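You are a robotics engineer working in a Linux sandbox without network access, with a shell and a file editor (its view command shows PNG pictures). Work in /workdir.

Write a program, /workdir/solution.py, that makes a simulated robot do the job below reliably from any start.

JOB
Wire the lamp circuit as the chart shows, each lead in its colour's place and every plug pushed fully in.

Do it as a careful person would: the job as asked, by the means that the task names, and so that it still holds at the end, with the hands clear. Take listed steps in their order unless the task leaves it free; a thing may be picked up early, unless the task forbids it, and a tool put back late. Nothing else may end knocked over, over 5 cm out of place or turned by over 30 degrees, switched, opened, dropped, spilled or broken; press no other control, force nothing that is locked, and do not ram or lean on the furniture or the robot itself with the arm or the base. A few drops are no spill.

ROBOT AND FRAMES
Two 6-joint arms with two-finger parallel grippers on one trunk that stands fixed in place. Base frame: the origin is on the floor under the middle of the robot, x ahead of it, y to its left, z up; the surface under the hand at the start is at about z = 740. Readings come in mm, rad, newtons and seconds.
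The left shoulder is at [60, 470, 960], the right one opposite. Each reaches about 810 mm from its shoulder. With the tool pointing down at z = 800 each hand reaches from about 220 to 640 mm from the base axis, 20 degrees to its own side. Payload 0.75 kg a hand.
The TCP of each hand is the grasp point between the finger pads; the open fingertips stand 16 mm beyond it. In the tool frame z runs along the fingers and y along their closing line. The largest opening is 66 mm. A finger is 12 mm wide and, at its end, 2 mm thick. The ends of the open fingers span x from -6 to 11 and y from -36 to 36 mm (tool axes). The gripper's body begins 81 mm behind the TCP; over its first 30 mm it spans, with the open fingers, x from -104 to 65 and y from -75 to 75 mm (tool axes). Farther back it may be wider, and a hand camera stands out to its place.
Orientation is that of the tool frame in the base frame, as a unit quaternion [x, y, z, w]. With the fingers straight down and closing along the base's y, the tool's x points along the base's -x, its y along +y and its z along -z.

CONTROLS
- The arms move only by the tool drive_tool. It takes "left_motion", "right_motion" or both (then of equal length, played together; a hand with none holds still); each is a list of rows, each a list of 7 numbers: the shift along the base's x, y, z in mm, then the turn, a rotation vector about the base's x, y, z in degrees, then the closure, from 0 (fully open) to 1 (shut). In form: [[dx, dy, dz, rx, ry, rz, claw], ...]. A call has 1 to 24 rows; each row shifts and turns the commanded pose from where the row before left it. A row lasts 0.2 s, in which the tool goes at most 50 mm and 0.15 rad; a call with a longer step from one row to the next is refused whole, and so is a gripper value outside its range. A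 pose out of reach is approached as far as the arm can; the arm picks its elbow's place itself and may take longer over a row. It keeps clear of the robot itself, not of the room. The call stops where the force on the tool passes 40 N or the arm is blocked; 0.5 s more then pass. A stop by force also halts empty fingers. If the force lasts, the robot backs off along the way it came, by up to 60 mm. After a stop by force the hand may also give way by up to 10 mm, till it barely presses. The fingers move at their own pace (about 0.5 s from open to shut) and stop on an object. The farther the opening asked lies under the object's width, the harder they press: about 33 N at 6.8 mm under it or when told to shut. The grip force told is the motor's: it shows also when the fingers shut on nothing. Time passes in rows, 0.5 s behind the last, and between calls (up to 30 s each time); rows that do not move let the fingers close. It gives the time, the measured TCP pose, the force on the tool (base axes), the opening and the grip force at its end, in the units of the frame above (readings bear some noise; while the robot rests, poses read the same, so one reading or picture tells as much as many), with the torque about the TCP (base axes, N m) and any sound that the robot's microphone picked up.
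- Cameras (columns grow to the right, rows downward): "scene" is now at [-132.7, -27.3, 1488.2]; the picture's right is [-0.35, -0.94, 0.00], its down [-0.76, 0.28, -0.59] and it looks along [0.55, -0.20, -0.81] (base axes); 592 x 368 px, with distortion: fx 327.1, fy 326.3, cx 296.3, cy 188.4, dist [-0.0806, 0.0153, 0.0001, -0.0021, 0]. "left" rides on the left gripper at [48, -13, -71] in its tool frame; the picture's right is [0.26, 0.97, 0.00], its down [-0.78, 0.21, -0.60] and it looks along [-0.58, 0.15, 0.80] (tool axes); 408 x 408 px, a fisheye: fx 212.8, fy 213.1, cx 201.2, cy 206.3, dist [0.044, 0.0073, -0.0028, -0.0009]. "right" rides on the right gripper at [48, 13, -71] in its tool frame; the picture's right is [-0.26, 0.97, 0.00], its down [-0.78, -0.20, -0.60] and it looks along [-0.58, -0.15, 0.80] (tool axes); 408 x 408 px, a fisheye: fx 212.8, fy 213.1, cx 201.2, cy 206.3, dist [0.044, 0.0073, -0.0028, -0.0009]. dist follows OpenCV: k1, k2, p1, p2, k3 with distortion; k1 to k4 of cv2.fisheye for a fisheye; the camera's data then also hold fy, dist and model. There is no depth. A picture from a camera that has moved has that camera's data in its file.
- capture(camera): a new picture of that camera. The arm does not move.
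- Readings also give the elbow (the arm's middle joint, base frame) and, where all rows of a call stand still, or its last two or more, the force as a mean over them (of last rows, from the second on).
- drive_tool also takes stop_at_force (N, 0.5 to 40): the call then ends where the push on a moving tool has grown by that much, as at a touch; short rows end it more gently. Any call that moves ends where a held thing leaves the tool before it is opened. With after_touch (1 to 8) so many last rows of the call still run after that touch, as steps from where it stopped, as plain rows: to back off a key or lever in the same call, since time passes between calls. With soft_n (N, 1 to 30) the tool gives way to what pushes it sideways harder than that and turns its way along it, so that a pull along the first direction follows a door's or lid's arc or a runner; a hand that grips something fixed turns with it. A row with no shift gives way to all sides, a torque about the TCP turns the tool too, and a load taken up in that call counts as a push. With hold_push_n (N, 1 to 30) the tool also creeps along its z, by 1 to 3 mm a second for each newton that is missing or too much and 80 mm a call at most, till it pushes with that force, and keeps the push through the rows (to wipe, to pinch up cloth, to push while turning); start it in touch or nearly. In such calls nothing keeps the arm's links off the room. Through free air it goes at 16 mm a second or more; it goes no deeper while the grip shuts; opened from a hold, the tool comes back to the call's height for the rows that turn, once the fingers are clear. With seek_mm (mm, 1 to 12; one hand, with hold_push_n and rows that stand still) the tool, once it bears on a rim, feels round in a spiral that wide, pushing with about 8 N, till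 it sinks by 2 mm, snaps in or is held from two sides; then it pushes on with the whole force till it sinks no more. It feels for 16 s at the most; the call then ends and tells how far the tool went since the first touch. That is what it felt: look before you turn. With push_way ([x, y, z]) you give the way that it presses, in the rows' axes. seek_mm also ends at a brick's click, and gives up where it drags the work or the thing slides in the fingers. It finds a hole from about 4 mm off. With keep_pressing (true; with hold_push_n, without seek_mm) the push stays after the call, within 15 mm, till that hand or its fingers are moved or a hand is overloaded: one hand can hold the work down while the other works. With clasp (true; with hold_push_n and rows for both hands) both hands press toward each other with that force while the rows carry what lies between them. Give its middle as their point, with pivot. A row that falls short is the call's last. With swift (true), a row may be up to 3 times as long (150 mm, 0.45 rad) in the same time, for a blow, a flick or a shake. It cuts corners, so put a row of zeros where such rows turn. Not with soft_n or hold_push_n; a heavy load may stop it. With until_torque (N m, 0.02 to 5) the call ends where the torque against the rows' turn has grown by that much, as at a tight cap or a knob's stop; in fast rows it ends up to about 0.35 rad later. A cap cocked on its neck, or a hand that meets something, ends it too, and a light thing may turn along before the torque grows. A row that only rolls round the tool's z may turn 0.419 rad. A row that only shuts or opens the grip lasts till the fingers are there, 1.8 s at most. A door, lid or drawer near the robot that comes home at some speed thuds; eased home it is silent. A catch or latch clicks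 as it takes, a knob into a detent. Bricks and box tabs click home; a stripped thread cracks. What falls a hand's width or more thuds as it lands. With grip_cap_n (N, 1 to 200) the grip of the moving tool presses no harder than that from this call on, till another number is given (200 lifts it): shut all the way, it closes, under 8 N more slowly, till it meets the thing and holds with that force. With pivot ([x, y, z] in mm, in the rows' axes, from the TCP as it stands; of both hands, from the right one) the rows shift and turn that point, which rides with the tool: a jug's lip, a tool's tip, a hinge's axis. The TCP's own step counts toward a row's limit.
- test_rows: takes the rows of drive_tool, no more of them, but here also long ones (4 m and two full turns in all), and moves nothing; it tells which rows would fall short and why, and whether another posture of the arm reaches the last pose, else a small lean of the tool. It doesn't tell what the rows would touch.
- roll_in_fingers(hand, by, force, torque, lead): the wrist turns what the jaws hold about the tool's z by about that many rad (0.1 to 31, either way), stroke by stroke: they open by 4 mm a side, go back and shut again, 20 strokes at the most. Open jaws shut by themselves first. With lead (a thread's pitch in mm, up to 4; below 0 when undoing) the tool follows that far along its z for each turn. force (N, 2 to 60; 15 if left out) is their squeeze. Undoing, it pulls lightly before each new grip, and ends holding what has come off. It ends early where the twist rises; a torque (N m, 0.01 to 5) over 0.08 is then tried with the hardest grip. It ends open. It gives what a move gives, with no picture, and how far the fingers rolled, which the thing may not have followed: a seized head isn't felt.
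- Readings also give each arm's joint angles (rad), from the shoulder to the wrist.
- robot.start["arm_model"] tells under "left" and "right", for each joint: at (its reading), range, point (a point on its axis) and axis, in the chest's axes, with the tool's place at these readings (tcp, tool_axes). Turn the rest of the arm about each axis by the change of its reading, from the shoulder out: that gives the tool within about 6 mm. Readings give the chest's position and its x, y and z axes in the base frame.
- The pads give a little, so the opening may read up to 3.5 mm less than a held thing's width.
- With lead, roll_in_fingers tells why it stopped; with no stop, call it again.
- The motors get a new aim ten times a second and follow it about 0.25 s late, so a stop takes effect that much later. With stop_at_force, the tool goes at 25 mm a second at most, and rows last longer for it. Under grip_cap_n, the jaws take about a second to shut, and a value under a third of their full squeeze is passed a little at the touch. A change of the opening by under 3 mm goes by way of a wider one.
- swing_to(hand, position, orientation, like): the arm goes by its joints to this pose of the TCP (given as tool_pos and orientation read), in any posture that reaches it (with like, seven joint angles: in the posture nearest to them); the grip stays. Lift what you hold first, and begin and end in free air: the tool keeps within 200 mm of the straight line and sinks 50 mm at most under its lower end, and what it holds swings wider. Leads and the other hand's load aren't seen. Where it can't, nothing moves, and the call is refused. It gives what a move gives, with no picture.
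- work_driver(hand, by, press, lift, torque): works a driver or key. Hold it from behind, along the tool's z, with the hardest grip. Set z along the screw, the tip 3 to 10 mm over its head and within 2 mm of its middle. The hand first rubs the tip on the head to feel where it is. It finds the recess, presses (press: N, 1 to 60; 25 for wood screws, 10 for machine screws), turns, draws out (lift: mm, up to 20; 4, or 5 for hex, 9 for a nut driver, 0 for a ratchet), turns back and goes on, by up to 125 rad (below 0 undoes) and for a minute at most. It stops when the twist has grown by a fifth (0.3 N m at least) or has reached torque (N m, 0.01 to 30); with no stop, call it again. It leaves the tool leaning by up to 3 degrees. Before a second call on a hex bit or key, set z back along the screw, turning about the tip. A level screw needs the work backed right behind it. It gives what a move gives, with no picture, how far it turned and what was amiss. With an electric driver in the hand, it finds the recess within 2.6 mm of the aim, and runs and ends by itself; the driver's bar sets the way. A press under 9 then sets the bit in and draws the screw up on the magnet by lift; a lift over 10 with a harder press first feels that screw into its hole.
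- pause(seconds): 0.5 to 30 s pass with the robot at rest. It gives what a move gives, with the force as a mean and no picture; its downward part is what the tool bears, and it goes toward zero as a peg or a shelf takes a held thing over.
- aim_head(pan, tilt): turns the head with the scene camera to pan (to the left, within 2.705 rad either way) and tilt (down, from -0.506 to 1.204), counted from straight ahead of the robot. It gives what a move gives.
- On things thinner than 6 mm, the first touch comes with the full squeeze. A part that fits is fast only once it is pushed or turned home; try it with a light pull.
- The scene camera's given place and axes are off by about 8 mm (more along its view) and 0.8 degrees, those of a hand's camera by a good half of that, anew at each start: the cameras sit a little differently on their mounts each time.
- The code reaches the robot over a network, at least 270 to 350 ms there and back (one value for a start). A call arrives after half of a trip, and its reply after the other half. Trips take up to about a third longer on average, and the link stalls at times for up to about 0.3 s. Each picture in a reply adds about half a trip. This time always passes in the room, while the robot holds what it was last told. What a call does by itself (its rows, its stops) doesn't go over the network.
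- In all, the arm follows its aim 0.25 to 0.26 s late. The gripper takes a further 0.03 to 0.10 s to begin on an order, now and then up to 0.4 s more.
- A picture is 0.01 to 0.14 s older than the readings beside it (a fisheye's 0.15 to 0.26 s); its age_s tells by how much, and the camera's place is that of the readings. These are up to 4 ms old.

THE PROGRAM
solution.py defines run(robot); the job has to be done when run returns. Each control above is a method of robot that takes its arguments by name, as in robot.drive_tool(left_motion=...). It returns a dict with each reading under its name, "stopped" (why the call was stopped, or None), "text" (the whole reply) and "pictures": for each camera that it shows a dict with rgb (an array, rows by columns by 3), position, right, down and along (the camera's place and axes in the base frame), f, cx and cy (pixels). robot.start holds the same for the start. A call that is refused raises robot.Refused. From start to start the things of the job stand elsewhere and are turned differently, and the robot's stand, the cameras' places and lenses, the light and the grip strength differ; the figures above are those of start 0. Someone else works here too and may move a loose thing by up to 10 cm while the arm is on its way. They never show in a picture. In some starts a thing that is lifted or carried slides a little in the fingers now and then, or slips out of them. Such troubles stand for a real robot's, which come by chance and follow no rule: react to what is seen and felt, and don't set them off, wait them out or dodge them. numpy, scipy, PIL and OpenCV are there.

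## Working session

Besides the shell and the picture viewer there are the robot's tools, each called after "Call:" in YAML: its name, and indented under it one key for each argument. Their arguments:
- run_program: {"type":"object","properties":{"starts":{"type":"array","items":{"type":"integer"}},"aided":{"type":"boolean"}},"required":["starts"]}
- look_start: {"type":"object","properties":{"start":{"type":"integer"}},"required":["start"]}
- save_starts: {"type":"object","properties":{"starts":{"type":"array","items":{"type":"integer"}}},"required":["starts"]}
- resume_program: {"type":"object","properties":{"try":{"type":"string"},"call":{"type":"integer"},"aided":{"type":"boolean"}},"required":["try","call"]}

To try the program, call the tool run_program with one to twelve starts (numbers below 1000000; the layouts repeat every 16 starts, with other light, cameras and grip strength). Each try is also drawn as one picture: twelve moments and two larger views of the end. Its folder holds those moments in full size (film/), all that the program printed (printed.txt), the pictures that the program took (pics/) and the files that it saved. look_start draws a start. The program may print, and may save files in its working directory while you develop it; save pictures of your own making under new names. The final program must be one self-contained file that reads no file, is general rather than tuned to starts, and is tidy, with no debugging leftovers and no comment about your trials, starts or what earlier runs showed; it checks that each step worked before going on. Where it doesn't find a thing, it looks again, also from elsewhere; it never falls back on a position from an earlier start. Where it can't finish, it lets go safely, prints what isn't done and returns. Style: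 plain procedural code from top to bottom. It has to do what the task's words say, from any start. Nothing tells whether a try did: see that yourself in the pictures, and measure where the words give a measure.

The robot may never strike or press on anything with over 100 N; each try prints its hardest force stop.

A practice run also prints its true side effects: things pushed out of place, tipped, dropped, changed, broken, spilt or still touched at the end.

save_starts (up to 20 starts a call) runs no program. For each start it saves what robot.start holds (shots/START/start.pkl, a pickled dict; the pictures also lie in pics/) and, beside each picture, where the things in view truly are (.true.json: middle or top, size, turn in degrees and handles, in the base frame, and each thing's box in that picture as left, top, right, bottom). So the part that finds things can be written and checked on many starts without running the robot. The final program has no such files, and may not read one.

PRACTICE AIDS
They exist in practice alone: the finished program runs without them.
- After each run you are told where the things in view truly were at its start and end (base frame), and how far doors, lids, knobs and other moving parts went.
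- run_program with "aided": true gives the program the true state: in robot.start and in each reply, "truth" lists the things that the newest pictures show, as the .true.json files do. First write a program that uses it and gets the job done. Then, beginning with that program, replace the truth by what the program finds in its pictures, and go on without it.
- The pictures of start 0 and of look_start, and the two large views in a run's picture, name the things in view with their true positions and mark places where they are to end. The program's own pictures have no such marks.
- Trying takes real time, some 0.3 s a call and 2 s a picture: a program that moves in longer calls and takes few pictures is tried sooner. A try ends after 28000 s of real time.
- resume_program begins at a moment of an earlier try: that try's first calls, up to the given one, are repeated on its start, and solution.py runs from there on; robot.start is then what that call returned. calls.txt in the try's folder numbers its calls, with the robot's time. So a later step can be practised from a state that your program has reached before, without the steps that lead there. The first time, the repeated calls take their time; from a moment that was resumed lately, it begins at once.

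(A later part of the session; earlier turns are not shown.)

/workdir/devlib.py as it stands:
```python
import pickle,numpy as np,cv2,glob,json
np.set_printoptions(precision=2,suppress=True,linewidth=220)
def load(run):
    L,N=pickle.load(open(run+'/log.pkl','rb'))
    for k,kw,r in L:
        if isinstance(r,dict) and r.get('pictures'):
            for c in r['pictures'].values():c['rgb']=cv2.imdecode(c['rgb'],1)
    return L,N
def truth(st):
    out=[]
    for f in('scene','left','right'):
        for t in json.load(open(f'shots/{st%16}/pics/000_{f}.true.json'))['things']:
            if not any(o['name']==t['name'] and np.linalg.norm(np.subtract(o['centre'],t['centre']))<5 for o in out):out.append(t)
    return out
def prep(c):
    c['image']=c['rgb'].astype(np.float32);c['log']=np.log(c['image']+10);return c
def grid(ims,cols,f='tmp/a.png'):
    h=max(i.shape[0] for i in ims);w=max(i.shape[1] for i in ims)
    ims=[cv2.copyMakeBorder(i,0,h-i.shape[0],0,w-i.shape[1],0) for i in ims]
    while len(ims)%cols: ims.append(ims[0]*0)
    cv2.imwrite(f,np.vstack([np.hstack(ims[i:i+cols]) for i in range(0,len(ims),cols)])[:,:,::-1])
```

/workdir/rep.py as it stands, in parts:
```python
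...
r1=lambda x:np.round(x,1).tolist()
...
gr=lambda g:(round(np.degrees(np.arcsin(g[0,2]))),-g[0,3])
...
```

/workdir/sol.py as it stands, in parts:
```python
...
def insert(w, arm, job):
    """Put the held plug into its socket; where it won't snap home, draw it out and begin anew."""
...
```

```bash
cd /workdir; cat rep.py; python3 rep.py 025_start149 4 5 7; python3 rep.py 025_start152 4
```

```text
from devlib import *
from sol import *
import sys
NM=('switch box','battery supply','ammeter','lamp box')
def tr(L,i):
    for j in range(i,-1,-1):
        if isinstance(L[j][2],dict) and L[j][2].get('truth'): return L[j][2]['truth']
def truetip(L,i,col,s):
    T=tr(L,i)
    if T is None: return None
    T=T['things'] if isinstance(T,dict) else T
    b=[t for t in T if t['name']==NM[s[0]]];P=[t for t in T if t['name']==col+' banana plug']
    if not b or not P:return None
    st=np.zeros(60);st[48+3*s[0]:51+3*s[0]]=b[0]['centre'][:2]+[np.radians(b[0]['yaw']+90)];F=socket_pose(st,s)
    p=min(P,key=lambda t:np.linalg.norm(F[:3,3]-[25,0,0]-t['centre']));h=np.radians(p['yaw']+90)
    return carry(np.linalg.inv(F),p['centre']+29.5*np.array([np.cos(h),np.sin(h),0])).round(1),p['yaw']-b[0]['yaw'],b[0]['centre'][:2]+[b[0]['yaw']+90]
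def relsock(L,i,col,s):
    t=truetip(L,i,col,s)
    return '' if t is None else 'true tip %s yaw %d box %s'%t
r1=lambda x:np.round(x,1).tolist()
ph=lambda p:None if p is None else r1(np.r_[middle(p),np.degrees(heading_of(p))])
gr=lambda g:(round(np.degrees(np.arcsin(g[0,2]))),-g[0,3])
if __name__=='__main__':
    L,N=load('runs/'+sys.argv[1]);want=[int(a) for a in sys.argv[2:]];n=-1;col=None
    for i,tag,k in N:
        if tag=='plan':n+=1;col,s=k['colour'],k['socket']
        if n not in want:continue
        if tag=='plan':print('==',n,i,col,s,k['aside'],ph(k['plug']))
        elif tag=='aim':print(' aim',k['arm'],k['way'] and (gr(k['way'][0]),ph(k['way'][1])))
        elif tag=='way':print(' way',k['arm'],gr(k['grip']),ph(k['place']))
        elif tag=='look':print('  look',i,k['seen'],r1(socket_pose(k['state'],s)[:2,3]),relsock(L,i,col,s) if k['held'] is not None or k['tool'][2,3]>780 else '')
        elif tag=='hover':print(' hover',ph(k['plug']),np.round(k['crowd'],3).tolist())
        elif tag=='down':print(' down',r1(k['e']),r1(k['rot']*57.3),r1(k['f']))
        elif tag=='fit':print(' fit %.2f'%k['share'],ph(k['plug']),np.round(k['crowd'],3).tolist())
        elif tag=='shut':print(' shut',k['width'],r1(k['held'][:3,3]))
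        elif tag=='held':print(' held %.2f'%k['share'],r1((np.linalg.inv(k['before'])@k['held'])[:3,3]),r1(gap(np.linalg.inv(k['before'])@k['held'],np.eye(4))[3:]*57.3))
        elif tag=='run':print(' run',k['before'],r1(k['e']),r1(k['f']),r1(k['rot']*57.3) if k['before']<1 else '')
        elif tag=='push':print(' push d%.1f f%.1f'%(k['depth'],k['felt']),r1(k['side']),r1(k['f']),L[i][2]['stopped'] or '')
        elif tag=='pull':print(' pull b%.1f p%.1f'%(k['back'],k['pull']),r1(k['side']),r1(k['f']),L[i][2]['stopped'] or '','pop' if 'pop' in L[i][2]['text'] else '')
        elif tag=='seat':print(' seat %.2f bare %.1f'%(k['share'],k['bare']),ph(k['plug']),r1(k['off']*[1,1,1,57,57,57]))
        elif tag=='regrip':print(' regrip',r1(k['off']*[1,1,1,57,57,57]))
        elif tag=='survey':print(' survey',i,r1(k['moved'].ravel()))
        else:print(' ',tag,i,{a:(np.round(b,2).tolist() if isinstance(b,(np.ndarray,float)) else b) for a,b in k.items()})
== 4 165 yellow (0, 0) False [429.0, 346.1, 746.0, 10.0]
 aim left ((15, np.float64(38.0)), None)
  look 167 [] [491.0, 311.3] 
 hover [427.4, 345.8, 744.3, 2.2] [0.0, 0.0, 0.0, 0.0]
 aim left ((10, np.float64(42.0)), None)
  look 169 [] [491.0, 311.3] 
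 hover [426.5, 345.6, 745.1, 2.0] [0.0, 0.0, 0.0, 0.0]
 way left (10, np.float64(42.0)) None
 down [-0.5, -0.7, -0.1] [-0.3, -0.3, -0.1] [-1.7, 0.9, 2.5]
 down [-1.5, 1.4, -0.0] [-0.3, -0.3, -0.2] [-2.2, 1.7, 2.0]
  look 172 [] [491.0, 311.3] 
 fit 0.56 [428.4, 345.2, 743.8, 1.8] [0.0, 0.0, 0.0, 0.0]
 down [-4.6, 1.6, -2.4] [-0.3, 0.1, -0.0] [-5.5, 1.9, 3.0]
 down [-3.0, 1.1, 0.9] [-0.3, 0.4, 0.3] [-10.4, 1.8, 9.3]
 shut 11.0 [-42.4, 0.0, 18.3]
  look 177 [(0, 0)] [490.7, 310.8] 
 held 0.81 [1.7, 0.6, -1.8] [0.1, -3.2, 0.9]
  stage 177 {'askew': 3.14, 'step': 0.0, 'seen': True}
 run 50 [-6.9, 2.5, -5.7] [-5.2, 0.8, 1.5] 
 run 35 [0.9, -0.2, -1.5] [-5.6, 1.5, 1.4] 
  look 180 [(0, 0)] [490.7, 310.7] 
 held 0.68 [0.0, 0.0, -1.3] [-0.0, 1.0, 0.0]
 run 24 [0.3, 0.5, -0.2] [-5.7, 2.4, 1.9] 
  look 182 [(0, 0)] [490.7, 310.8] 
 held 0.73 [-0.0, -0.1, -1.2] [-0.2, 1.3, -0.1]
 run 14 [-0.4, 0.6, -0.9] [-5.7, 2.1, 1.1] 
  look 184 [(0, 0)] [490.8, 310.7] 
 held 0.67 [0.0, -0.2, -0.4] [-0.1, 0.8, -0.2]
 run 8 [-0.3, -0.4, -1.1] [-5.4, 2.0, 0.8] 
  look 186 [] [490.8, 310.7] 
 held 0.66 [0.2, -0.1, -1.6] [-0.1, 2.7, -0.1]
 run 3 [0.4, -0.9, -1.3] [-6.1, 1.4, 1.3] 
 run -2 [0.2, 0.7, -1.3] [-5.6, 2.0, 1.2] [1.1, -2.5, 1.0]
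 push d4.9 f2.3 [2.7, -1.4, 0.2] [-2.3, 0.3, 1.0] 
 push d5.3 f6.9 [3.3, -1.6, -1.1] [-6.9, 0.3, 1.8] 
 push d6.6 f9.9 [4.6, -0.9, -2.0] [-9.9, 1.0, -1.4] 
  poke 192 {'at': [0.73, -0.52], 'went_in': False}
  look 195 [(0, 0)] [491.3, 311.2] 
 held 0.72 [0.1, 0.1, 0.0] [-0.1, -0.8, 0.0]
  stage 195 {'askew': 0.79, 'step': 0.0, 'seen': True}
 run 50 [-0.6, -0.7, -0.7] [-5.4, 1.4, 1.1] 
 run 35 [0.2, 1.0, -0.5] [-5.4, 1.8, 1.6] 
  look 198 [(0, 0)] [491.3, 311.4] 
 held 0.79 [-0.3, 0.2, -1.8] [0.2, 4.4, 0.5]
 run 24 [-0.6, -0.5, -1.5] [-5.4, 2.0, 0.3] 
  look 200 [(0, 0)] [491.2, 311.4] 
 held 0.76 [-0.0, 0.1, -2.3] [0.2, 5.1, 0.4]
 run 14 [0.5, -0.3, -1.4] [-6.5, 2.1, 1.0] 
  look 202 [] [491.2, 311.4] 
 held 0.74 [-0.2, 0.1, -2.2] [0.2, 5.1, 0.5]
 run 8 [0.2, 0.2, -1.1] [-6.4, 1.4, 1.8] 
  look 204 [] [491.2, 311.4] 
 held 0.77 [-0.2, -0.3, -0.6] [-0.2, 2.9, -0.1]
 run 3 [-0.6, -0.0, -1.3] [-6.0, 2.4, 1.9] 
 run -2 [-0.8, -0.1, -1.4] [-6.4, 2.4, 2.0] [0.6, -0.9, -0.3]
 push d6.0 f0.0 [4.8, 0.5, 0.4] [0.4, -0.2, -0.3] 
 push d6.3 f5.0 [5.3, -0.0, -0.7] [-5.0, 0.2, 0.5] 
 push d6.5 f9.0 [5.5, -0.2, -0.9] [-9.0, 1.0, -0.1] 
  poke 210 {'at': [-0.39, -1.23], 'went_in': False}
  look 213 [(0, 0)] [491.1, 311.3] 
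 held 0.76 [-0.2, 0.0, -0.8] [0.1, 2.1, 0.2]
  stage 213 {'askew': 2.21, 'step': 0.0, 'seen': True}
 run 50 [0.4, 1.6, -0.5] [-4.3, 0.6, 1.2] 
 run 35 [0.6, -0.3, -1.5] [-5.2, 0.9, 1.3] 
  look 216 [(0, 0)] [491.1, 311.4] 
 held 0.77 [0.1, 0.2, -1.1] [0.2, 2.3, 0.4]
 run 24 [-1.1, -0.1, -0.8] [-5.7, 2.1, 1.2] 
  look 218 [(0, 0)] [491.1, 311.5] 
 held 0.77 [0.0, -0.1, -0.1] [-0.1, 0.5, -0.0]
 run 14 [-0.2, 0.8, -0.0] [-5.3, 2.7, 1.7] 
  look 220 [] [491.1, 311.5] 
 held 0.74 [-0.2, -0.2, -0.2] [-0.2, 0.6, -0.2]
 run 8 [-0.1, -0.0, -0.9] [-5.1, 2.9, 0.9] 
  look 222 [] [491.1, 311.5] 
 held 0.76 [-0.0, -0.3, -0.5] [-0.2, 1.6, -0.2]
 run 3 [0.5, -0.4, -1.4] [-5.1, 2.0, 1.1] 
 run -2 [0.1, 0.7, -1.3] [-6.1, 1.1, 2.2] [0.3, 2.1, 0.1]
 push d5.6 f0.4 [3.5, -0.4, -0.4] [-0.4, 0.9, -0.4] 
 push d5.8 f5.1 [3.8, -0.7, -1.3] [-5.1, 0.6, 0.8] 
 push d5.9 f8.3 [4.1, -0.9, -1.9] [-8.3, 2.0, 0.5] 
  poke 228 {'at': [0.4, -0.15], 'went_in': False}
  look 231 [(0, 0)] [491.1, 311.4] 
 held 0.84 [0.0, 0.0, -0.6] [-0.0, 1.8, 0.1]
  stage 231 {'askew': 1.77, 'step': 0.0, 'seen': True}
 run 50 [-1.4, 0.8, -2.6] [-5.3, 1.7, 2.2] 
 run 35 [0.3, -0.9, -1.7] [-4.5, 2.6, 1.2] 
  look 234 [(0, 0)] [491.1, 311.4] 
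 held 0.82 [0.0, 0.0, -0.1] [0.0, -0.0, 0.1]
 run 24 [-0.1, -0.2, 0.3] [-5.8, 2.0, 1.4] 
  look 236 [] [491.1, 311.4] 
 held 0.80 [-0.2, 0.0, 0.1] [0.1, -0.5, 0.0]
 run 14 [0.5, 0.1, -0.6] [-5.1, 2.4, 0.8] 
  look 238 [] [491.1, 311.4] 
 held 0.74 [0.4, -0.3, 1.0] [-0.2, -1.5, -0.4]
 run 8 [-0.4, -0.1, -0.6] [-5.9, 1.5, 1.1] 
  look 240 [] [491.1, 311.4] 
 held 0.71 [-0.2, -0.3, 0.5] [-0.1, -1.0, -0.4]
 run 3 [-0.4, 0.7, -1.1] [-5.7, 1.5, 1.0] 
 run -2 [-0.6, 0.1, -0.7] [-5.2, 2.0, 1.5] [0.1, 1.7, 0.7]
 push d5.7 f0.0 [4.3, 0.0, -0.0] [0.1, -0.9, -0.8] 
 push d6.5 f3.6 [5.3, -0.5, -1.0] [-3.6, -0.9, -0.5] 
 push d6.8 f6.0 [5.6, -0.8, -1.3] [-6.0, -1.9, 2.3] 
 push d6.9 f7.6 [5.7, -0.8, -1.6] [-7.6, -0.9, 1.6] 
  poke 247 {'at': [-0.47, 0.01], 'went_in': False}
  look 250 [(0, 0)] [491.1, 311.4] 
 held 0.82 [0.0, 0.0, 0.9] [-0.1, -2.0, -0.1]
  stage 250 {'askew': 1.94, 'step': 0.0, 'seen': True}
 run 50 [0.6, 0.4, -1.6] [-4.9, 1.2, 1.9] 
 run 35 [-0.4, -0.9, -0.1] [-5.5, 1.8, 0.7] 
  look 253 [(0, 0)] [491.1, 311.5] 
 held 0.70 [0.1, -0.1, 0.1] [-0.0, -0.1, -0.1]
 run 24 [1.4, 0.1, -1.4] [-5.1, 2.3, 1.1] 
  look 255 [] [491.1, 311.5] 
 held 0.84 [-0.1, -0.1, -0.6] [-0.0, 1.7, 0.1]
 run 14 [-0.6, -0.2, -1.7] [-5.4, 1.1, 1.2] 
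  look 257 [] [491.1, 311.5] 
 held 0.70 [-0.1, -0.3, 0.4] [-0.2, 0.2, -0.3]
 run 8 [-0.1, 0.2, -1.3] [-5.8, 1.5, 1.6] 
  look 259 [] [491.1, 311.5] 
 held 0.71 [-0.3, -0.3, 0.1] [-0.1, 0.7, -0.3]
 run 3 [0.3, -0.1, -0.4] [-6.0, 1.7, 0.6] 
 run -2 [-0.7, 1.2, -0.4] [-4.9, 1.8, 1.6] [0.3, -2.1, 0.5]
 push d6.2 f0.5 [4.8, -0.5, -0.2] [-0.5, -0.1, -0.9] 
 push d6.9 f5.1 [5.8, -1.0, -1.5] [-5.1, 0.8, 0.6] 
 push d7.6 f9.9 [6.5, -1.7, -2.7] [-9.9, 0.7, 0.5] 
  poke 265 {'at': [1.31, 0.85], 'went_in': False}
  look 268 [(0, 0)] [491.1, 311.5] 
 held 0.84 [0.1, 0.1, 0.5] [0.0, -0.5, 0.1]
  stage 268 {'askew': 0.8, 'step': 0.0, 'seen': True}
 run 50 [0.1, -0.7, -2.0] [-5.6, 1.4, 1.9] 
 run 35 [0.6, 0.2, -0.9] [-5.4, 1.2, 0.8] 
  look 271 [(0, 0)] [491.2, 311.6] 
 held 0.72 [-0.1, -0.1, 0.1] [-0.1, -0.1, -0.1]
 run 24 [0.1, -0.4, -0.4] [-5.3, 1.7, 1.8] 
  look 273 [] [491.2, 311.6] 
 held 0.84 [0.1, 0.1, -1.6] [0.1, 3.2, 0.4]
 run 14 [0.9, 0.7, -0.1] [-6.1, 1.3, 0.3] 
  look 275 [] [491.2, 311.6] 
 held 0.68 [-0.0, -0.3, -0.0] [-0.2, 0.9, -0.2]
 run 8 [-0.3, 0.5, -1.0] [-6.0, 2.4, 0.7] 
  look 277 [] [491.2, 311.6] 
 held 0.72 [-0.6, -0.4, 0.5] [-0.2, -0.1, -0.3]
 run 3 [-0.4, 0.2, -1.0] [-5.5, 1.9, 1.4] 
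 run -2 [-1.0, 1.1, -1.4] [-5.4, 2.2, 1.0] [0.5, -0.6, 0.7]
 push d6.6 f0.7 [5.6, -1.4, 0.3] [-0.7, -1.1, -0.1] 
 push d7.2 f6.8 [6.5, -2.3, -1.7] [-6.8, 0.7, 3.0] 
 push d12.3 f8.1 [11.4, 1.3, -1.9] [-8.1, -0.2, 0.4] 
 push d15.4 f14.4 [14.5, 1.7, -1.9] [-14.4, 0.7, -0.3] 
 push d18.8 f17.5 [18.0, -0.4, -2.1] [-17.5, -0.9, -1.7] 
 push d29.6 f11.9 [28.4, 0.7, 1.3] [-11.9, -1.2, -0.9] 
 push d42.3 f8.4 [40.9, 2.9, 3.9] [-8.4, 0.0, -1.4] 
 push d44.2 f17.0 [43.3, 2.9, 1.4] [-17.0, 0.9, 0.8] 
 push d44.3 f26.9 [43.5, 2.7, 1.3] [-26.9, 2.2, 4.3] 
  poke 289 {'at': [0.68, -0.43], 'went_in': np.True_}
  look 291 [] [491.2, 311.6] 
 seat 0.19 bare 0.0 [508.6, 311.2, 782.1, -4.3] [-6.0, 2.3, -4.1, -1.4, 1.1, 4.5]
 regrip [2.4, -0.2, -3.0, 0.9, 1.3, -0.1]
  result 294 {'result': 'short'}
 survey 297 [4.1, 1.2, -9.3, -0.5, -4.1, 0.2, 8.4, -0.2]
== 5 297 yellow (0, 0) False [-30.0, 0.0, 0.0, 0.0]
 aim left None
  look 301 [] [491.2, 311.6] 
 seat 0.16 bare 0.0 [469.4, 309.6, 781.4, 2.1] [2.7, -0.3, 1.8, 2.0, -0.1, -2.6]
 regrip [2.3, -0.1, 2.3, 0.5, -0.0, 0.0]
  result 304 {'result': 'back?'}
 survey 307 [4.1, 1.2, -9.3, -0.5, -4.1, 0.2, 8.4, -0.2]
== 7 339 yellow (0, 0) False [465.0, 307.5, 746.0, -10.0]
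 aim left ((15, np.float64(38.0)), None)
  look 341 [(0, 0)] [497.7, 312.7] 
 hover [471.2, 303.6, 747.7, -22.5] [0.0, 0.0, 0.0, 0.0]
 aim left ((15, np.float64(38.0)), None)
  look 343 [(0, 0)] [498.0, 312.6] 
 hover [470.7, 303.1, 748.1, -24.0] [0.0, 0.0, 0.0, 0.0]
 way left (20, np.float64(40.0)) None
 down [1.0, -1.2, 1.5] [1.5, 4.5, 1.4] [-0.7, -0.2, 2.8]
 down [-2.1, 0.3, -1.3] [1.7, 4.8, 1.3] [-4.2, 0.7, 2.2]
  look 346 [(0, 0)] [498.9, 312.2] 
 fit 0.48 [472.9, 302.0, 748.1, -23.4] [0.0, 0.010999999940395355, 0.0, 0.0]
 down [-3.1, 0.9, -1.8] [1.4, 4.9, 1.0] [-4.7, 1.9, 2.3]
 down [-1.8, 0.9, 0.4] [1.4, 4.9, 1.0] [-8.6, 3.9, 8.0]
 shut 11.4 [-37.3, 0.0, 21.4]
  look 352 [(0, 0)] [498.8, 312.2] 
 held 0.74 [1.6, -0.4, -1.3] [-0.1, -1.6, -0.8]
  stage 352 {'askew': 1.98, 'step': -2.0, 'seen': True}
 run 50 [-6.9, 1.7, -5.2] [-5.2, 1.3, 2.4] 
 run 35 [0.8, -1.1, -1.9] [-5.3, 2.0, 1.2] 
  look 355 [(0, 0)] [499.2, 312.0] 
 held 0.62 [0.2, -0.0, 1.2] [0.2, -2.9, -0.1]
 run 24 [0.3, -0.1, -0.9] [-5.5, 1.3, 0.8] 
  look 357 [(0, 0)] [499.2, 312.0] 
 held 0.64 [0.6, 0.2, 1.7] [0.4, -3.4, 0.1]
 run 14 [-0.1, 0.3, -0.5] [-6.0, 2.0, 0.7] 
  look 359 [(0, 0)] [499.3, 312.0] 
 held 0.61 [0.1, 0.2, 0.3] [0.3, -0.8, 0.3]
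 run 8 [-0.0, -0.0, -0.8] [-5.1, 2.0, 2.3] 
  look 361 [(0, 0)] [499.3, 312.0] 
 held 0.62 [0.4, -0.1, 1.3] [0.1, -2.3, -0.2]
 run 3 [0.3, 0.8, 0.4] [-5.6, 1.8, 0.8] 
 run -2 [-0.6, 0.9, -1.1] [-5.5, 1.3, 2.0] [0.6, -1.6, -0.3]
 push d6.2 f0.6 [4.8, 0.3, -0.1] [-0.6, 0.6, -1.5] 
 push d7.0 f3.9 [5.8, -0.5, -1.9] [-3.9, 0.1, -2.2] 
 push d10.7 f3.2 [9.4, -1.0, -3.1] [-3.2, -0.7, -4.3] 
 push d14.3 f4.2 [13.0, -1.2, -3.1] [-4.2, -0.4, -1.5] 
 push d16.1 f9.5 [14.9, -1.0, -3.4] [-9.5, 0.2, -1.6] 
 push d17.7 f13.4 [16.5, -1.3, -3.1] [-13.4, -0.7, -1.8] 
 push d19.0 f19.5 [17.7, -1.8, -3.2] [-19.5, 0.7, -0.4] 
 push d23.6 f17.2 [22.2, -1.8, -1.6] [-17.2, 1.1, -2.4] 
  poke 372 {'at': [0.92, -0.9], 'went_in': np.True_}
  result 374 {'result': 'in'}
 survey 377 [0.3, 0.5, -5.7, -1.2, -0.3, -0.5, 4.6, 2.8]
== 4 163 yellow (0, 0) False [414.0, 337.1, 746.0, 10.0]
 aim left ((10, np.float64(42.0)), None)
  look 165 [] [537.5, 313.2] 
 hover [412.9, 334.6, 745.3, 11.4] [0.0, 0.0, 0.0, 0.0]
 way left (10, np.float64(42.0)) None
 down [0.5, 3.0, 0.1] [-0.0, -0.5, -1.6] [2.0, 0.0, 2.4]
 down [-2.9, 3.0, -0.5] [0.2, -0.2, -1.4] [-1.0, 1.5, 2.9]
  look 168 [] [537.5, 313.2] 
 fit 0.49 [414.9, 335.2, 742.7, 11.1] [0.0, 0.0, 0.0, 0.0]
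 down [-4.5, 0.7, -0.7] [0.3, 0.0, -1.5] [-4.2, 1.2, 2.3]
 down [-3.6, -0.1, 0.9] [0.4, 0.1, -1.6] [-11.0, 3.1, 11.5]
 shut 11.0 [-42.8, 0.0, 18.7]
  look 173 [] [537.5, 313.2] 
 held 0.80 [1.1, -0.2, -5.1] [0.2, 3.9, -0.5]
  stage 173 {'askew': 3.97, 'step': -11.95, 'seen': False}
  look 175 [(0, 0)] [537.3, 312.9] 
 held 0.79 [0.7, -0.1, 1.9] [0.2, -1.9, -0.1]
  stage 175 {'askew': 2.25, 'step': -11.95, 'seen': True}
 run 50 [-0.4, -0.6, -0.4] [-4.5, 2.3, 1.7] 
 run 35 [0.7, -1.0, 0.7] [-5.7, 2.0, 0.8] 
  look 178 [(0, 0)] [538.1, 313.0] 
 held 0.81 [-0.8, 0.1, -1.5] [-0.2, 1.4, 0.1]
 run 24 [0.3, 1.3, -1.3] [-5.0, 1.7, 1.6] 
  look 180 [(0, 0)] [537.8, 312.9] 
 held 0.77 [-0.9, 0.3, -2.1] [-0.2, 2.3, 0.4]
 run 14 [1.4, -1.9, 0.5] [-5.2, 1.8, 1.3] 
  look 182 [(0, 0)] [537.7, 313.0] 
 held 0.73 [-0.0, -0.1, 0.4] [0.1, -0.7, -0.1]
 run 8 [0.8, -1.3, 0.1] [-4.9, 1.4, 0.9] 
  look 184 [(0, 0)] [537.7, 313.0] 
 held 0.72 [0.1, 0.0, 0.5] [0.2, -1.0, -0.1]
 run 3 [-0.1, -1.5, 0.0] [-6.1, 2.1, 0.7] 
 run -2 [-1.7, 0.1, -0.3] [-5.3, 1.8, 0.3] [-0.2, 0.1, 0.1]
 push d4.2 f1.2 [4.0, 0.0, 0.1] [-1.2, -0.4, 1.4] 
 push d4.4 f7.1 [4.2, -0.7, -1.4] [-7.2, 0.9, 1.9] 
 push d4.6 f13.3 [4.5, -0.8, -1.4] [-13.4, 0.4, 2.6] 
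  poke 190 {'at': [0.53, -0.87], 'went_in': False}
  look 193 [(0, 0)] [537.7, 312.9] 
 held 0.80 [0.3, 0.0, 0.7] [-0.0, -0.6, 0.0]
  stage 193 {'askew': 0.91, 'step': -5.97, 'seen': True}
 run 50 [-0.2, -0.2, -1.4] [-4.0, 1.9, 1.3] 
 run 35 [1.0, -0.1, -0.7] [-4.8, 1.8, 1.9] 
  look 196 [(0, 0)] [537.5, 313.0] 
 held 0.80 [-0.3, 0.1, 0.1] [0.1, -0.6, -0.0]
 run 24 [0.7, -1.8, 0.1] [-5.0, 1.6, 1.6] 
  look 198 [(0, 0)] [537.4, 312.9] 
 held 0.72 [0.3, -0.2, 1.3] [0.2, -1.7, -0.2]
 run 14 [1.0, -1.0, 0.2] [-5.4, 1.8, 0.6] 
  look 200 [(0, 0)] [537.7, 313.0] 
 held 0.72 [-0.1, 0.1, -0.3] [0.0, -0.1, 0.1]
 run 8 [0.5, -0.5, -0.3] [-5.3, 2.2, 1.3] 
  look 202 [(0, 0)] [537.7, 313.0] 
 held 0.76 [-0.1, 0.1, -0.2] [0.0, -0.1, 0.1]
 run 3 [-0.2, -0.7, 0.4] [-5.4, 1.4, 1.8] 
 run -2 [-0.6, -0.6, 0.5] [-6.1, 1.6, 2.2] [-0.2, -1.1, 0.0]
 push d4.6 f1.1 [3.3, 0.1, -0.2] [-1.1, 0.1, -0.5] 
 push d4.9 f5.6 [3.8, -0.6, -1.8] [-5.7, 0.9, 0.0] 
 push d5.2 f7.3 [4.0, -0.5, -2.0] [-7.3, -0.7, 2.6] 
 push d5.2 f11.7 [4.2, -0.7, -2.6] [-11.7, -0.5, 2.0] 
  poke 209 {'at': [-0.64, 0.95], 'went_in': False}
  look 212 [(0, 0)] [537.8, 313.3] 
 held 0.72 [-0.2, 0.2, 0.6] [0.1, -0.9, 0.3]
  stage 212 {'askew': 1.0, 'step': -1.99, 'seen': True}
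 run 50 [-0.4, -0.3, 0.8] [-4.2, 2.3, 0.8] 
 run 35 [-0.1, -0.9, -0.3] [-4.8, 2.1, 1.3] 
  look 215 [(0, 0)] [537.8, 313.4] 
 held 0.82 [-0.2, -0.1, -0.6] [-0.1, 0.5, -0.2]
 run 24 [0.9, 0.1, 0.2] [-5.0, 2.1, 0.9] 
  look 217 [(0, 0)] [537.9, 313.4] 
 held 0.76 [-0.1, -0.2, -0.2] [-0.1, 0.3, -0.2]
 run 14 [-0.1, 0.5, -0.3] [-6.2, 2.7, 1.3] 
  look 219 [(0, 0)] [537.9, 313.5] 
 held 0.73 [-0.2, -0.1, -0.5] [-0.1, 0.5, -0.1]
 run 8 [-0.5, -1.5, -0.3] [-4.9, 2.2, 1.1] 
  look 221 [(0, 0)] [537.8, 313.5] 
 held 0.78 [-0.2, -0.0, -0.5] [-0.1, 0.5, -0.0]
 run 3 [-0.3, -1.9, 0.4] [-4.7, 2.4, 0.6] 
 run -2 [-0.5, 0.1, -0.4] [-5.3, 1.9, 1.0] [0.2, -1.1, -0.0]
 push d5.3 f1.6 [3.8, 1.1, 0.1] [-1.7, 0.8, 1.2] 
 push d6.1 f7.5 [4.7, 0.8, -1.2] [-7.7, 1.4, 3.6] 
  poke 226 {'at': [0.33, -0.1], 'went_in': False}
  look 229 [(0, 0)] [537.8, 313.5] 
 held 0.67 [0.0, -0.0, -0.1] [-0.0, 0.4, 0.0]
  stage 229 {'askew': 0.27, 'step': -9.96, 'seen': True}
 run 50 [-0.6, -0.3, -1.1] [-3.8, 2.1, 2.1] 
 run 35 [-0.2, 0.0, 0.4] [-4.8, 2.0, 1.0] 
  look 232 [(0, 0)] [537.7, 313.5] 
 held 0.80 [-0.3, -0.1, -0.6] [-0.2, 0.6, -0.2]
 run 24 [0.6, -0.8, 0.1] [-5.5, 1.9, 1.3] 
  look 234 [(0, 0)] [537.6, 313.5] 
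 held 0.77 [0.1, -0.3, 0.7] [0.1, -1.0, -0.4]
 run 14 [1.0, -0.8, -1.3] [-3.8, 2.4, 0.7] 
  look 236 [(0, 0)] [537.6, 313.4] 
 held 0.75 [0.3, -0.3, 1.0] [0.0, -1.2, -0.3]
 run 8 [-0.1, -1.1, -0.8] [-5.9, 1.7, 1.2] 
  look 238 [(0, 0)] [537.6, 313.5] 
 held 0.73 [-0.3, -0.1, -0.4] [-0.0, -0.1, -0.2]
 run 3 [0.8, -0.5, 1.1] [-5.3, 2.3, 1.1] 
 run -2 [-0.5, 0.0, 0.6] [-5.7, 2.2, 1.7] [-0.4, 0.1, 0.2]
 push d5.4 f1.4 [4.0, -0.1, 0.0] [-1.4, 0.2, -0.2] 
 push d5.7 f6.2 [4.5, -0.6, -1.6] [-6.2, 0.1, 0.3] 
 push d6.0 f11.7 [4.8, -0.6, -2.0] [-11.7, -0.2, 2.1] 
  poke 244 {'at': [-0.87, 0.29], 'went_in': False}
  look 247 [(0, 0)] [537.7, 313.5] 
 held 0.78 [0.1, 0.1, -0.1] [0.0, -0.1, 0.0]
  stage 247 {'askew': 0.27, 'step': -5.97, 'seen': True}
 run 50 [-0.2, -0.8, 0.1] [-5.4, 0.7, 0.8] 
 run 35 [0.7, -1.6, -0.9] [-5.4, 1.5, 1.2] 
  look 250 [(0, 0)] [537.7, 313.5] 
 held 0.76 [-0.2, -0.2, -0.6] [-0.1, 0.8, -0.2]
 run 24 [0.9, -0.3, 0.2] [-5.2, 2.5, 0.6] 
  look 252 [(0, 0)] [537.8, 313.5] 
 held 0.73 [0.1, -0.3, 0.6] [-0.0, -0.6, -0.3]
 run 14 [-0.1, -0.1, 0.9] [-5.3, 1.8, 1.4] 
  look 254 [(0, 0)] [537.9, 313.6] 
 held 0.78 [-0.4, -0.1, -0.5] [-0.1, 0.4, -0.2]
 run 8 [-0.3, -0.5, 0.4] [-5.4, 2.6, 2.1] 
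  look 256 [(0, 0)] [537.9, 313.6] 
 held 0.78 [-0.4, -0.1, -0.6] [-0.1, 0.5, -0.1]
 run 3 [0.4, -0.5, -0.0] [-6.0, 1.9, 0.6] 
 run -2 [-0.4, -0.5, -0.1] [-5.0, 1.8, 0.5] [0.0, -0.4, -0.0]
 push d5.4 f1.5 [3.8, 0.3, 0.6] [-1.5, 0.2, 0.7] 
 push d5.3 f6.5 [3.9, -0.2, -0.1] [-6.6, 0.8, 2.2] 
 push d5.4 f10.5 [4.1, -0.0, -0.2] [-10.5, -0.8, 3.5] 
  poke 262 {'at': [0.62, 1.07], 'went_in': False}
  look 265 [(0, 0)] [537.9, 313.5] 
 held 0.79 [0.4, -0.2, 1.7] [0.1, -1.8, -0.2]
  stage 265 {'askew': 2.18, 'step': 0.0, 'seen': True}
 run 50 [-0.0, 0.7, 0.1] [-4.1, 2.7, 1.7] 
 run 35 [0.5, -2.1, -0.2] [-4.7, 2.7, 0.8] 
  look 268 [(0, 0)] [537.8, 313.6] 
 held 0.78 [-0.9, -0.0, -2.1] [-0.2, 2.1, -0.1]
 run 24 [-0.1, -0.6, -1.0] [-5.1, 1.8, 2.0] 
  look 270 [(0, 0)] [537.7, 313.5] 
 held 0.68 [0.3, 0.2, -0.2] [0.0, 0.5, 0.3]
 run 14 [0.6, -0.4, -0.1] [-5.9, 1.8, 1.2] 
  look 272 [(0, 0)] [537.7, 313.6] 
 held 0.78 [0.1, 0.1, 0.1] [-0.0, -0.0, 0.1]
 run 8 [0.8, 0.2, -0.1] [-5.5, 1.8, 1.6] 
  look 274 [(0, 0)] [537.7, 313.6] 
 held 0.84 [-0.1, 0.2, -0.0] [0.0, -0.1, 0.2]
 run 3 [0.3, -1.3, 0.0] [-4.9, 1.2, 1.5] 
 run -2 [-0.2, 0.3, -0.1] [-5.0, 2.6, 1.6] [-0.2, -0.0, -0.5]
 push d5.3 f0.8 [3.4, -0.0, -0.2] [-0.7, -0.9, 0.3] 
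 push d6.0 f3.2 [4.2, -0.0, -2.5] [-3.2, -0.1, -1.4] 
 push d8.6 f3.1 [6.7, 1.2, -4.0] [-3.0, -1.6, -2.2] 
 push d11.3 f7.0 [9.4, 1.5, -4.3] [-7.0, -0.7, -1.3] 
 push d19.3 f5.3 [16.5, 10.5, -3.6] [-5.2, -1.5, -4.4] 
 push d20.7 f10.7 [18.0, 11.0, -3.7] [-10.7, -0.8, -0.8] 
 push d21.1 f17.5 [18.5, 11.1, -3.7] [-17.6, 0.2, 1.6] 
 push d21.6 f24.4 [18.9, 11.1, -3.5] [-24.4, -0.6, 1.9] 
  poke 285 {'at': [-0.52, -0.67], 'went_in': np.True_}
  look 287 [] [537.7, 313.6] 
 seat 0.49 bare 0.0 [529.4, 323.1, 781.5, -1.0] [1.2, -1.9, -4.6, -3.1, 1.5, 5.1]
 regrip [-1.0, 0.2, -4.1, -0.0, 0.2, -0.4]
 push d17.5 f10.4 [-0.2, 0.3, 0.8] [-10.4, 2.0, -0.5] 
 push d19.2 f17.0 [1.5, 0.8, 2.0] [-17.0, 2.7, -3.0] 
 push d23.9 f18.8 [6.1, 0.2, 5.0] [-18.8, 1.5, -6.4] 
  result 296 {'result': 'in'}
 survey 299 [6.6, 4.0, -3.5, -1.1, 0.3, 1.1, -0.3, -1.1]
```

```bash
cd /workdir; grep -n "# DEV" tmp/all.py; cat calls.py pics_of.py
```

```text
146:            note('dropped', arm=arm.name, stopped=reply["stopped"], lag=None if aimed is None else aimed - arm.q)  # DEV
159:            note('refused', arm=arm.name, q=q)  # DEV
900:    note('look', arm=arm.name, eye=eye, mount=arm.mount, tool=tool(arm), state=w.state.copy(), seen=seen, held=arm.held, width=arm.width, seated=set(w.seated))  # DEV
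947:    note('survey', moved=middles + offset - boxes, offset=offset, state=w.state.copy(), seated=set(w.seated))  # DEV
979:    note('mount', share=share)  # DEV
1018:        note('down', e=level(plug)[:3, :3].T @ (tool(arm)[:3, 3] - target), rot=gap(tool(arm), over(plug, grip, 0))[3:], f=arm.force)  # DEV
1024:            note('fit', plug=plug, share=share, colour=colour, crowd=crowding(view, colour, plug))  # DEV
1031:            note('down', e=level(plug)[:3, :3].T @ (tool(arm)[:3, 3] - target), rot=np.zeros(3), f=arm.force)  # DEV
1034:    note('shut', width=arm.width, held=arm.held, overlaid=overlaid)  # DEV
1086:            note('lay', e=tool(arm)[:3, 3] - goal[:3, 3], f=arm.force, width=arm.width)  # DEV
1096:    note('held', held=held, before=arm.held, share=share, colour=colour)  # DEV
1102:    note('retaken', off=gap(np.linalg.inv(arm.taken) @ held, np.eye(4)) * [1, 1, 1, 57, 57, 57], share=share)  # DEV
1152:        note('stage', askew=np.degrees(askew), step=step[1], seen=job.socket in view.seen)  # DEV
1167:        note('run', before=before, e=tip(arm) - target, f=arm.force, rot=gap(tool(arm), mouth_pose(w, arm, job.socket, roll)[0])[3:])  # DEV
1204:        note('push', depth=depth, felt=felt, side=tool(arm)[:3, 3] - start[:3, 3], f=arm.force - rest)  # DEV
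1226:        note('pull', back=back, pull=pull, side=tool(arm)[:3, 3] - start[:3, 3], f=arm.force)  # DEV
1234:    note('drawn', out=socket not in w.seated, friction=friction)  # DEV
1245:    note('seat', share=share, plug=fit, guess=plug, bare=0, off=gap(tool(arm), fit @ grip))  # DEV
1256:    note('regrip', off=gap(tool(arm), goal))  # DEV
1272:    note('plan', colour=w.chart[socket], socket=socket, plug=np.eye(4), aside=False)  # DEV
1273:    note('aim', arm=arm.name, way=None, plug=np.eye(4))  # DEV
1283:    note('result', result='back' + '?' * (socket not in w.home))  # DEV
1306:        note('poke', at=arrived, went_in=went_in)  # DEV
1347:        note('aim', arm=arm.name, way=way and way[1:], plug=plug)  # DEV
1357:        note('hover', plug=plug, crowd=plugs and crowding(view, job.colour, plug))  # DEV
1369:    note('plan', colour=job.colour, socket=job.socket, plug=job.plug, aside=aside)  # DEV
1372:        note('result', result='no way')  # DEV
1375:    note('way', arm=arm.name, grip=grip, place=place)  # DEV
1377:    result = 'no grip' if not went_well else 'moved'  # DEV
1381:        result = 'in' if went_well else 'missed' if job.socket not in w.seated else 'short'  # DEV
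1389:    note('result', result=result)  # DEV
1430:            note('check', seated=set(w.seated))  # DEV
from rep import *
L,N=load('runs/'+sys.argv[1]);a,b=map(int,sys.argv[2].split('-'));arm=sys.argv[3]
for i in range(a,b+1):
    m,kw,r=L[i]
    rows=kw.get(arm+'_motion')
    s=''
    if rows is not None:s='n%d sum %s cl %.2f'%(len(rows),r1(np.sum(rows,0)[:6]),rows[-1][6])
    if isinstance(r,str):print(i,m,r);continue
    print(i,m[:5],s,'|',r1(r.get(arm+'_tool_pos',[0])),np.round(r.get(arm+'_joint angles',[0]),2).tolist(),r1(r.get(arm+'_wrist_force',[0])),r.get(arm+'_gripper_width'),r.get('stopped') or '')
    if len(sys.argv)>4:print('    ',r['text'][:int(sys.argv[4])].replace('\n',' / '))
from devlib import *
import sys
# usage: pics_of.py cols run:a-b run:a-b ...
ims=[];cache={}
for spec in sys.argv[2:]:
    run,rng=spec.split(':');a,b=map(int,(rng.split('-')*2)[:2])
    if run not in cache:cache[run]=load('runs/'+run)[0]
    L=cache[run]
    for i in range(a,min(b+1,len(L))):
        m,kw,r=L[i]
        if m=='capture':
            im=r['pictures'][kw['camera']]['rgb']
            im=im[::-1,::-1] if kw['camera']!='scene' else cv2.resize(im[90:294,170:410],(408,347),interpolation=cv2.INTER_CUBIC)
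            im=np.ascontiguousarray(im);cv2.putText(im,run[4:]+' '+str(i),(3,14),0,0.5,(255,255,255),1);ims.append(im)
grid(ims,int(sys.argv[1]))
```

```bash
cd /workdir; cat devlib.py; cat > tmp/pokestat.py <<'E'
import sys; sys.path.insert(0,'/workdir')
from rep import *
import os, collections
rows=[]
for run in sorted(os.listdir('runs')):
    if run[:3] not in sys.argv[1:]: continue
    try:L,N=pickle.load(open('runs/'+run+'/log.pkl','rb'))
    except Exception: continue
    cur=None
    for i,t,k in N:
        if t=='plan':cur=dict(run=run,i=i,col=k['colour'],s=k['socket'],pokes=[],push=[],grip=None,arm=None)
        if cur is None: continue
        if t=='way':cur['grip']=gr(k['grip']);cur['arm']=k['arm']
        if t=='push':cur['push'].append((k['depth'],k['felt']))
        if t=='run' and k['before']<0: cur['push']=[]
        if t=='poke':cur['pokes'].append((k['at'],bool(k['went_in']),list(cur['push'])))
        if t=='result' and cur['pokes']:cur['res']=k['result'];rows.append(cur);cur=None
pickle.dump(rows,open('tmp/pokerows.pkl','wb'))
for key in (lambda r:(r['col'],r['s'],r['arm']),lambda r:r['grip'],lambda r:r['arm']):
    d=collections.defaultdict(list)
    for r in rows:d[key(r)].append(len(r['pokes']))
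    for k,v in sorted(d.items(),key=str):print(k,len(v),'first-miss',sum(x>1 for x in v),[x for x in v if x>1])
    print()
for r in rows:
    if len(r['pokes'])>1:print(r['run'],r['i'],r['col'],r['s'],r['arm'],r['grip'],r['res'],' '.join('%s%s d%s'%(r1(a),'+' if w else '-',r1(p[min(1,len(p)-1)][0]) if p else '') for a,w,p in r['pokes']))
E
python3 tmp/pokestat.py 017 019 020 025
```

```text
import pickle,numpy as np,cv2,glob,json
np.set_printoptions(precision=2,suppress=True,linewidth=220)
def load(run):
    L,N=pickle.load(open(run+'/log.pkl','rb'))
    for k,kw,r in L:
        if isinstance(r,dict) and r.get('pictures'):
            for c in r['pictures'].values():c['rgb']=cv2.imdecode(c['rgb'],1)
    return L,N
def truth(st):
    out=[]
    for f in('scene','left','right'):
        for t in json.load(open(f'shots/{st%16}/pics/000_{f}.true.json'))['things']:
            if not any(o['name']==t['name'] and np.linalg.norm(np.subtract(o['centre'],t['centre']))<5 for o in out):out.append(t)
    return out
def prep(c):
    c['image']=c['rgb'].astype(np.float32);c['log']=np.log(c['image']+10);return c
def grid(ims,cols,f='tmp/a.png'):
    h=max(i.shape[0] for i in ims);w=max(i.shape[1] for i in ims)
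    ims=[cv2.copyMakeBorder(i,0,h-i.shape[0],0,w-i.shape[1],0) for i in ims]
    while len(ims)%cols: ims.append(ims[0]*0)
    cv2.imwrite(f,np.vstack([np.hstack(ims[i:i+cols]) for i in range(0,len(ims),cols)])[:,:,::-1])
('black', (1, 1), 'left') 22 first-miss 6 [2, 2, 2, 3, 2, 2]
('black', (1, 1), 'right') 22 first-miss 7 [2, 2, 2, 5, 2, 2, 3]
('black', (3, 1), 'right') 47 first-miss 2 [2, 2]
('blue', (2, 1), 'left') 11 first-miss 2 [2, 2]
('blue', (2, 1), 'right') 36 first-miss 4 [3, 2, 2, 2]
('blue', (3, 0), 'right') 46 first-miss 2 [2, 2]
('red', (0, 1), 'left') 47 first-miss 1 [2]
('red', (1, 0), 'left') 45 first-miss 9 [2, 2, 3, 2, 2, 2, 2, 2, 2]
('red', (1, 0), 'right') 2 first-miss 0 []
('yellow', (0, 0), 'left') 49 first-miss 7 [2, 2, 3, 3, 6, 6, 2]
('yellow', (2, 0), 'left') 19 first-miss 4 [2, 2, 2, 2]
('yellow', (2, 0), 'right') 26 first-miss 6 [2, 2, 3, 2, 3, 2]

(10, np.float64(42.0)) 69 first-miss 3 [3, 6, 6]
(15, np.float64(38.0)) 41 first-miss 5 [2, 2, 3, 2, 2]
(20, np.float64(36.0)) 195 first-miss 26 [2, 2, 2, 2, 2, 2, 3, 3, 2, 3, 2, 2, 2, 2, 2, 2, 2, 3, 2, 2, 2, 2, 2, 2, 2, 3]
(20, np.float64(40.0)) 1 first-miss 0 []
(25, np.float64(35.0)) 52 first-miss 12 [2, 2, 2, 2, 2, 2, 2, 2, 3, 2, 2, 2]
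(30, np.float64(35.0)) 14 first-miss 4 [2, 5, 2, 2]

left 193 first-miss 29 [2, 2, 2, 2, 2, 2, 2, 2, 2, 3, 2, 2, 2, 2, 2, 3, 2, 3, 2, 3, 2, 2, 2, 2, 6, 2, 6, 2, 2]
right 179 first-miss 21 [2, 2, 2, 3, 3, 2, 2, 2, 2, 2, 2, 3, 5, 2, 2, 2, 2, 2, 2, 2, 3]

017_start103 70 red (1, 0) left (20, np.float64(36.0)) in [-0.5, 0.4]- d3.7 [-0.2, -0.7]+ d10.5
017_start104 258 yellow (2, 0) left (25, np.float64(35.0)) in [-0.0, -1.2]- d2.0 [-0.8, 0.1]+ d8.3
017_start107 155 blue (2, 1) left (20, np.float64(36.0)) in [2.6, -0.7]- d [-0.5, -0.9]+ d7.0
017_start107 348 yellow (2, 0) left (20, np.float64(36.0)) in [4.9, -3.6]- d [0.4, -1.0]+ d8.3
017_start109 73 red (1, 0) left (20, np.float64(36.0)) in [0.2, 4.4]- d [0.3, 0.4]+ d6.8
017_start110 182 yellow (0, 0) left (15, np.float64(38.0)) in [-0.5, 1.3]- d5.4 [-0.3, 0.6]+ d7.7
017_start110 281 yellow (2, 0) right (20, np.float64(36.0)) in [-0.4, -3.3]- d [-0.3, -0.0]+ d6.2
017_start111 272 black (1, 1) right (20, np.float64(36.0)) in [0.9, 0.1]- d2.9 [-1.2, 0.4]+ d7.0
017_start111 325 yellow (2, 0) right (25, np.float64(35.0)) in [0.8, -1.6]- d2.2 [-0.1, 1.2]+ d8.8
017_start96 415 yellow (2, 0) right (20, np.float64(36.0)) in [-0.2, -0.2]- d4.0 [1.3, 0.5]- d5.7 [0.0, 1.5]+ d9.9
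017_start97 97 blue (2, 1) right (20, np.float64(36.0)) short [0.2, -0.0]- d2.1 [0.4, -0.3]- d1.0 [-1.2, 0.9]+ d8.2
017_start97 424 black (1, 1) left (25, np.float64(35.0)) in [-0.4, -0.6]- d2.4 [-0.5, 0.1]+ d6.9
017_start97 479 yellow (2, 0) left (20, np.float64(36.0)) in [-0.8, -0.6]- d5.1 [0.7, 0.1]+ d8.4
017_start99 105 blue (2, 1) right (25, np.float64(35.0)) in [-3.3, -0.7]- d [-0.5, -0.5]+ d11.3
019_start112 107 blue (2, 1) right (25, np.float64(35.0)) in [-0.2, -0.7]- d4.6 [1.3, 2.0]+ d9.7
019_start112 189 yellow (0, 0) left (15, np.float64(38.0)) in [-0.3, 0.1]- d3.1 [0.5, 0.6]+ d3.4
019_start113 117 blue (3, 0) right (25, np.float64(35.0)) in [-3.5, -2.4]- d [-0.5, 0.1]+ d8.4
019_start113 249 red (1, 0) left (20, np.float64(36.0)) in [-0.7, -0.1]- d3.3 [-0.8, -0.3]- d3.3 [1.8, -0.4]+ d6.9
019_start113 334 black (1, 1) left (25, np.float64(35.0)) in [0.2, -1.1]- d2.5 [-0.3, 0.2]+ d7.3
019_start117 228 black (1, 1) left (20, np.float64(36.0)) in [-0.4, -0.2]- d2.1 [1.5, -0.7]+ d6.8
019_start118 68 red (1, 0) left (20, np.float64(36.0)) in [-1.3, 0.7]- d3.2 [0.1, 1.2]+ d8.2
019_start118 278 black (1, 1) right (30, np.float64(35.0)) in [0.7, 0.4]- d2.7 [0.6, -0.8]+ d10.1
019_start121 66 red (1, 0) left (20, np.float64(36.0)) in [1.1, 0.0]- d4.2 [0.8, -0.3]+ d8.4
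019_start124 102 blue (2, 1) left (20, np.float64(36.0)) in [-1.5, -0.3]- d4.6 [0.1, 0.2]+ d7.9
019_start124 185 yellow (0, 0) left (10, np.float64(42.0)) in [-1.3, 0.2]- d6.0 [0.2, 0.1]- d5.4 [-1.0, -0.4]+ d8.8
019_start126 64 red (1, 0) left (20, np.float64(36.0)) in [-1.1, 1.1]- d3.5 [0.0, 1.1]+ d8.5
020_start128 198 black (1, 1) right (25, np.float64(35.0)) in [-0.4, 6.3]- d [-0.6, 0.2]+ d7.2
020_start128 249 yellow (2, 0) right (20, np.float64(36.0)) in [-3.8, -5.4]- d [-0.6, 0.1]+ d7.1
020_start129 251 black (1, 1) left (25, np.float64(35.0)) in [-0.4, -0.1]- d2.6 [0.1, -0.4]- d2.1 [0.6, 1.0]+ d9.0
020_start129 319 yellow (2, 0) left (20, np.float64(36.0)) in [-1.6, 0.5]- d3.6 [0.1, 0.1]+ d8.4
020_start132 332 yellow (2, 0) right (20, np.float64(36.0)) in [0.5, 1.2]- d3.2 [-0.0, -0.6]- d5.0 [-0.3, 0.7]+ d7.9
020_start134 167 yellow (0, 0) left (15, np.float64(38.0)) in [-0.5, 0.6]- d4.7 [-0.2, 0.3]- d4.8 [-0.1, 0.2]+ d8.9
020_start134 298 black (1, 1) right (30, np.float64(35.0)) in [1.1, 0.7]- d2.1 [0.4, 1.1]- d3.3 [0.3, 0.6]- d2.8 [0.7, 0.6]- d3.0 [-0.1, 0.6]+ d8.4
020_start137 67 red (1, 0) left (20, np.float64(36.0)) in [1.5, 0.0]- d4.8 [1.0, -0.3]+ d8.9
020_start141 252 black (1, 1) left (25, np.float64(35.0)) in [-0.9, 1.2]- d3.0 [-0.1, -0.1]+ d9.7
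020_start143 69 red (1, 0) left (20, np.float64(36.0)) in [0.6, -1.9]- d2.3 [0.1, 0.3]+ d8.9
020_start143 121 blue (2, 1) right (25, np.float64(35.0)) in [-3.9, -2.2]- d [0.5, 0.8]+ d8.7
020_start143 234 black (3, 1) right (30, np.float64(35.0)) missed [0.6, 1.0]- d6.8 [1.2, -2.4]- d3.0
020_start143 375 yellow (2, 0) right (20, np.float64(36.0)) in [-2.9, -2.0]- d [-1.3, 0.5]+ d7.9
025_start145 273 black (1, 1) left (25, np.float64(35.0)) in [-0.4, -0.2]- d3.4 [-0.4, 1.0]+ d7.6
025_start149 165 yellow (0, 0) left (10, np.float64(42.0)) short [0.7, -0.5]- d5.3 [-0.4, -1.2]- d6.3 [0.4, -0.2]- d5.8 [-0.5, 0.0]- d6.5 [1.3, 0.9]- d6.9 [0.7, -0.4]+ d7.2
025_start150 276 black (1, 1) right (30, np.float64(35.0)) in [0.8, 2.1]- d4.9 [1.6, 0.5]+ d2.5
025_start151 34 red (0, 1) left (20, np.float64(36.0)) in [1.2, -2.5]- d [-0.5, -0.1]+ d10.3
025_start152 163 yellow (0, 0) left (10, np.float64(42.0)) in [0.5, -0.9]- d4.4 [-0.6, 1.0]- d4.9 [0.3, -0.1]- d6.1 [-0.9, 0.3]- d5.7 [0.6, 1.1]- d5.3 [-0.5, -0.7]+ d6.0
025_start154 74 red (1, 0) left (20, np.float64(36.0)) in [-0.9, -0.6]- d3.7 [0.3, 0.7]+ d8.3
025_start155 133 blue (3, 0) right (20, np.float64(36.0)) in [-3.0, 0.8]- d [-1.2, -0.6]+ d7.6
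025_start155 215 black (3, 1) right (15, np.float64(38.0)) in [-5.9, -6.2]- d [-0.8, -0.8]+ d6.8
025_start158 270 black (1, 1) right (20, np.float64(36.0)) in [0.1, -1.1]- d4.6 [-0.2, -1.4]+ d8.3
025_start159 164 yellow (0, 0) left (15, np.float64(38.0)) in [0.9, 0.2]- d5.5 [0.8, 0.4]+ d7.5
025_start159 265 black (1, 1) right (20, np.float64(36.0)) in [-0.1, 0.7]- d4.0 [-0.5, -1.1]- d5.1 [-0.1, -0.1]+ d4.6
```

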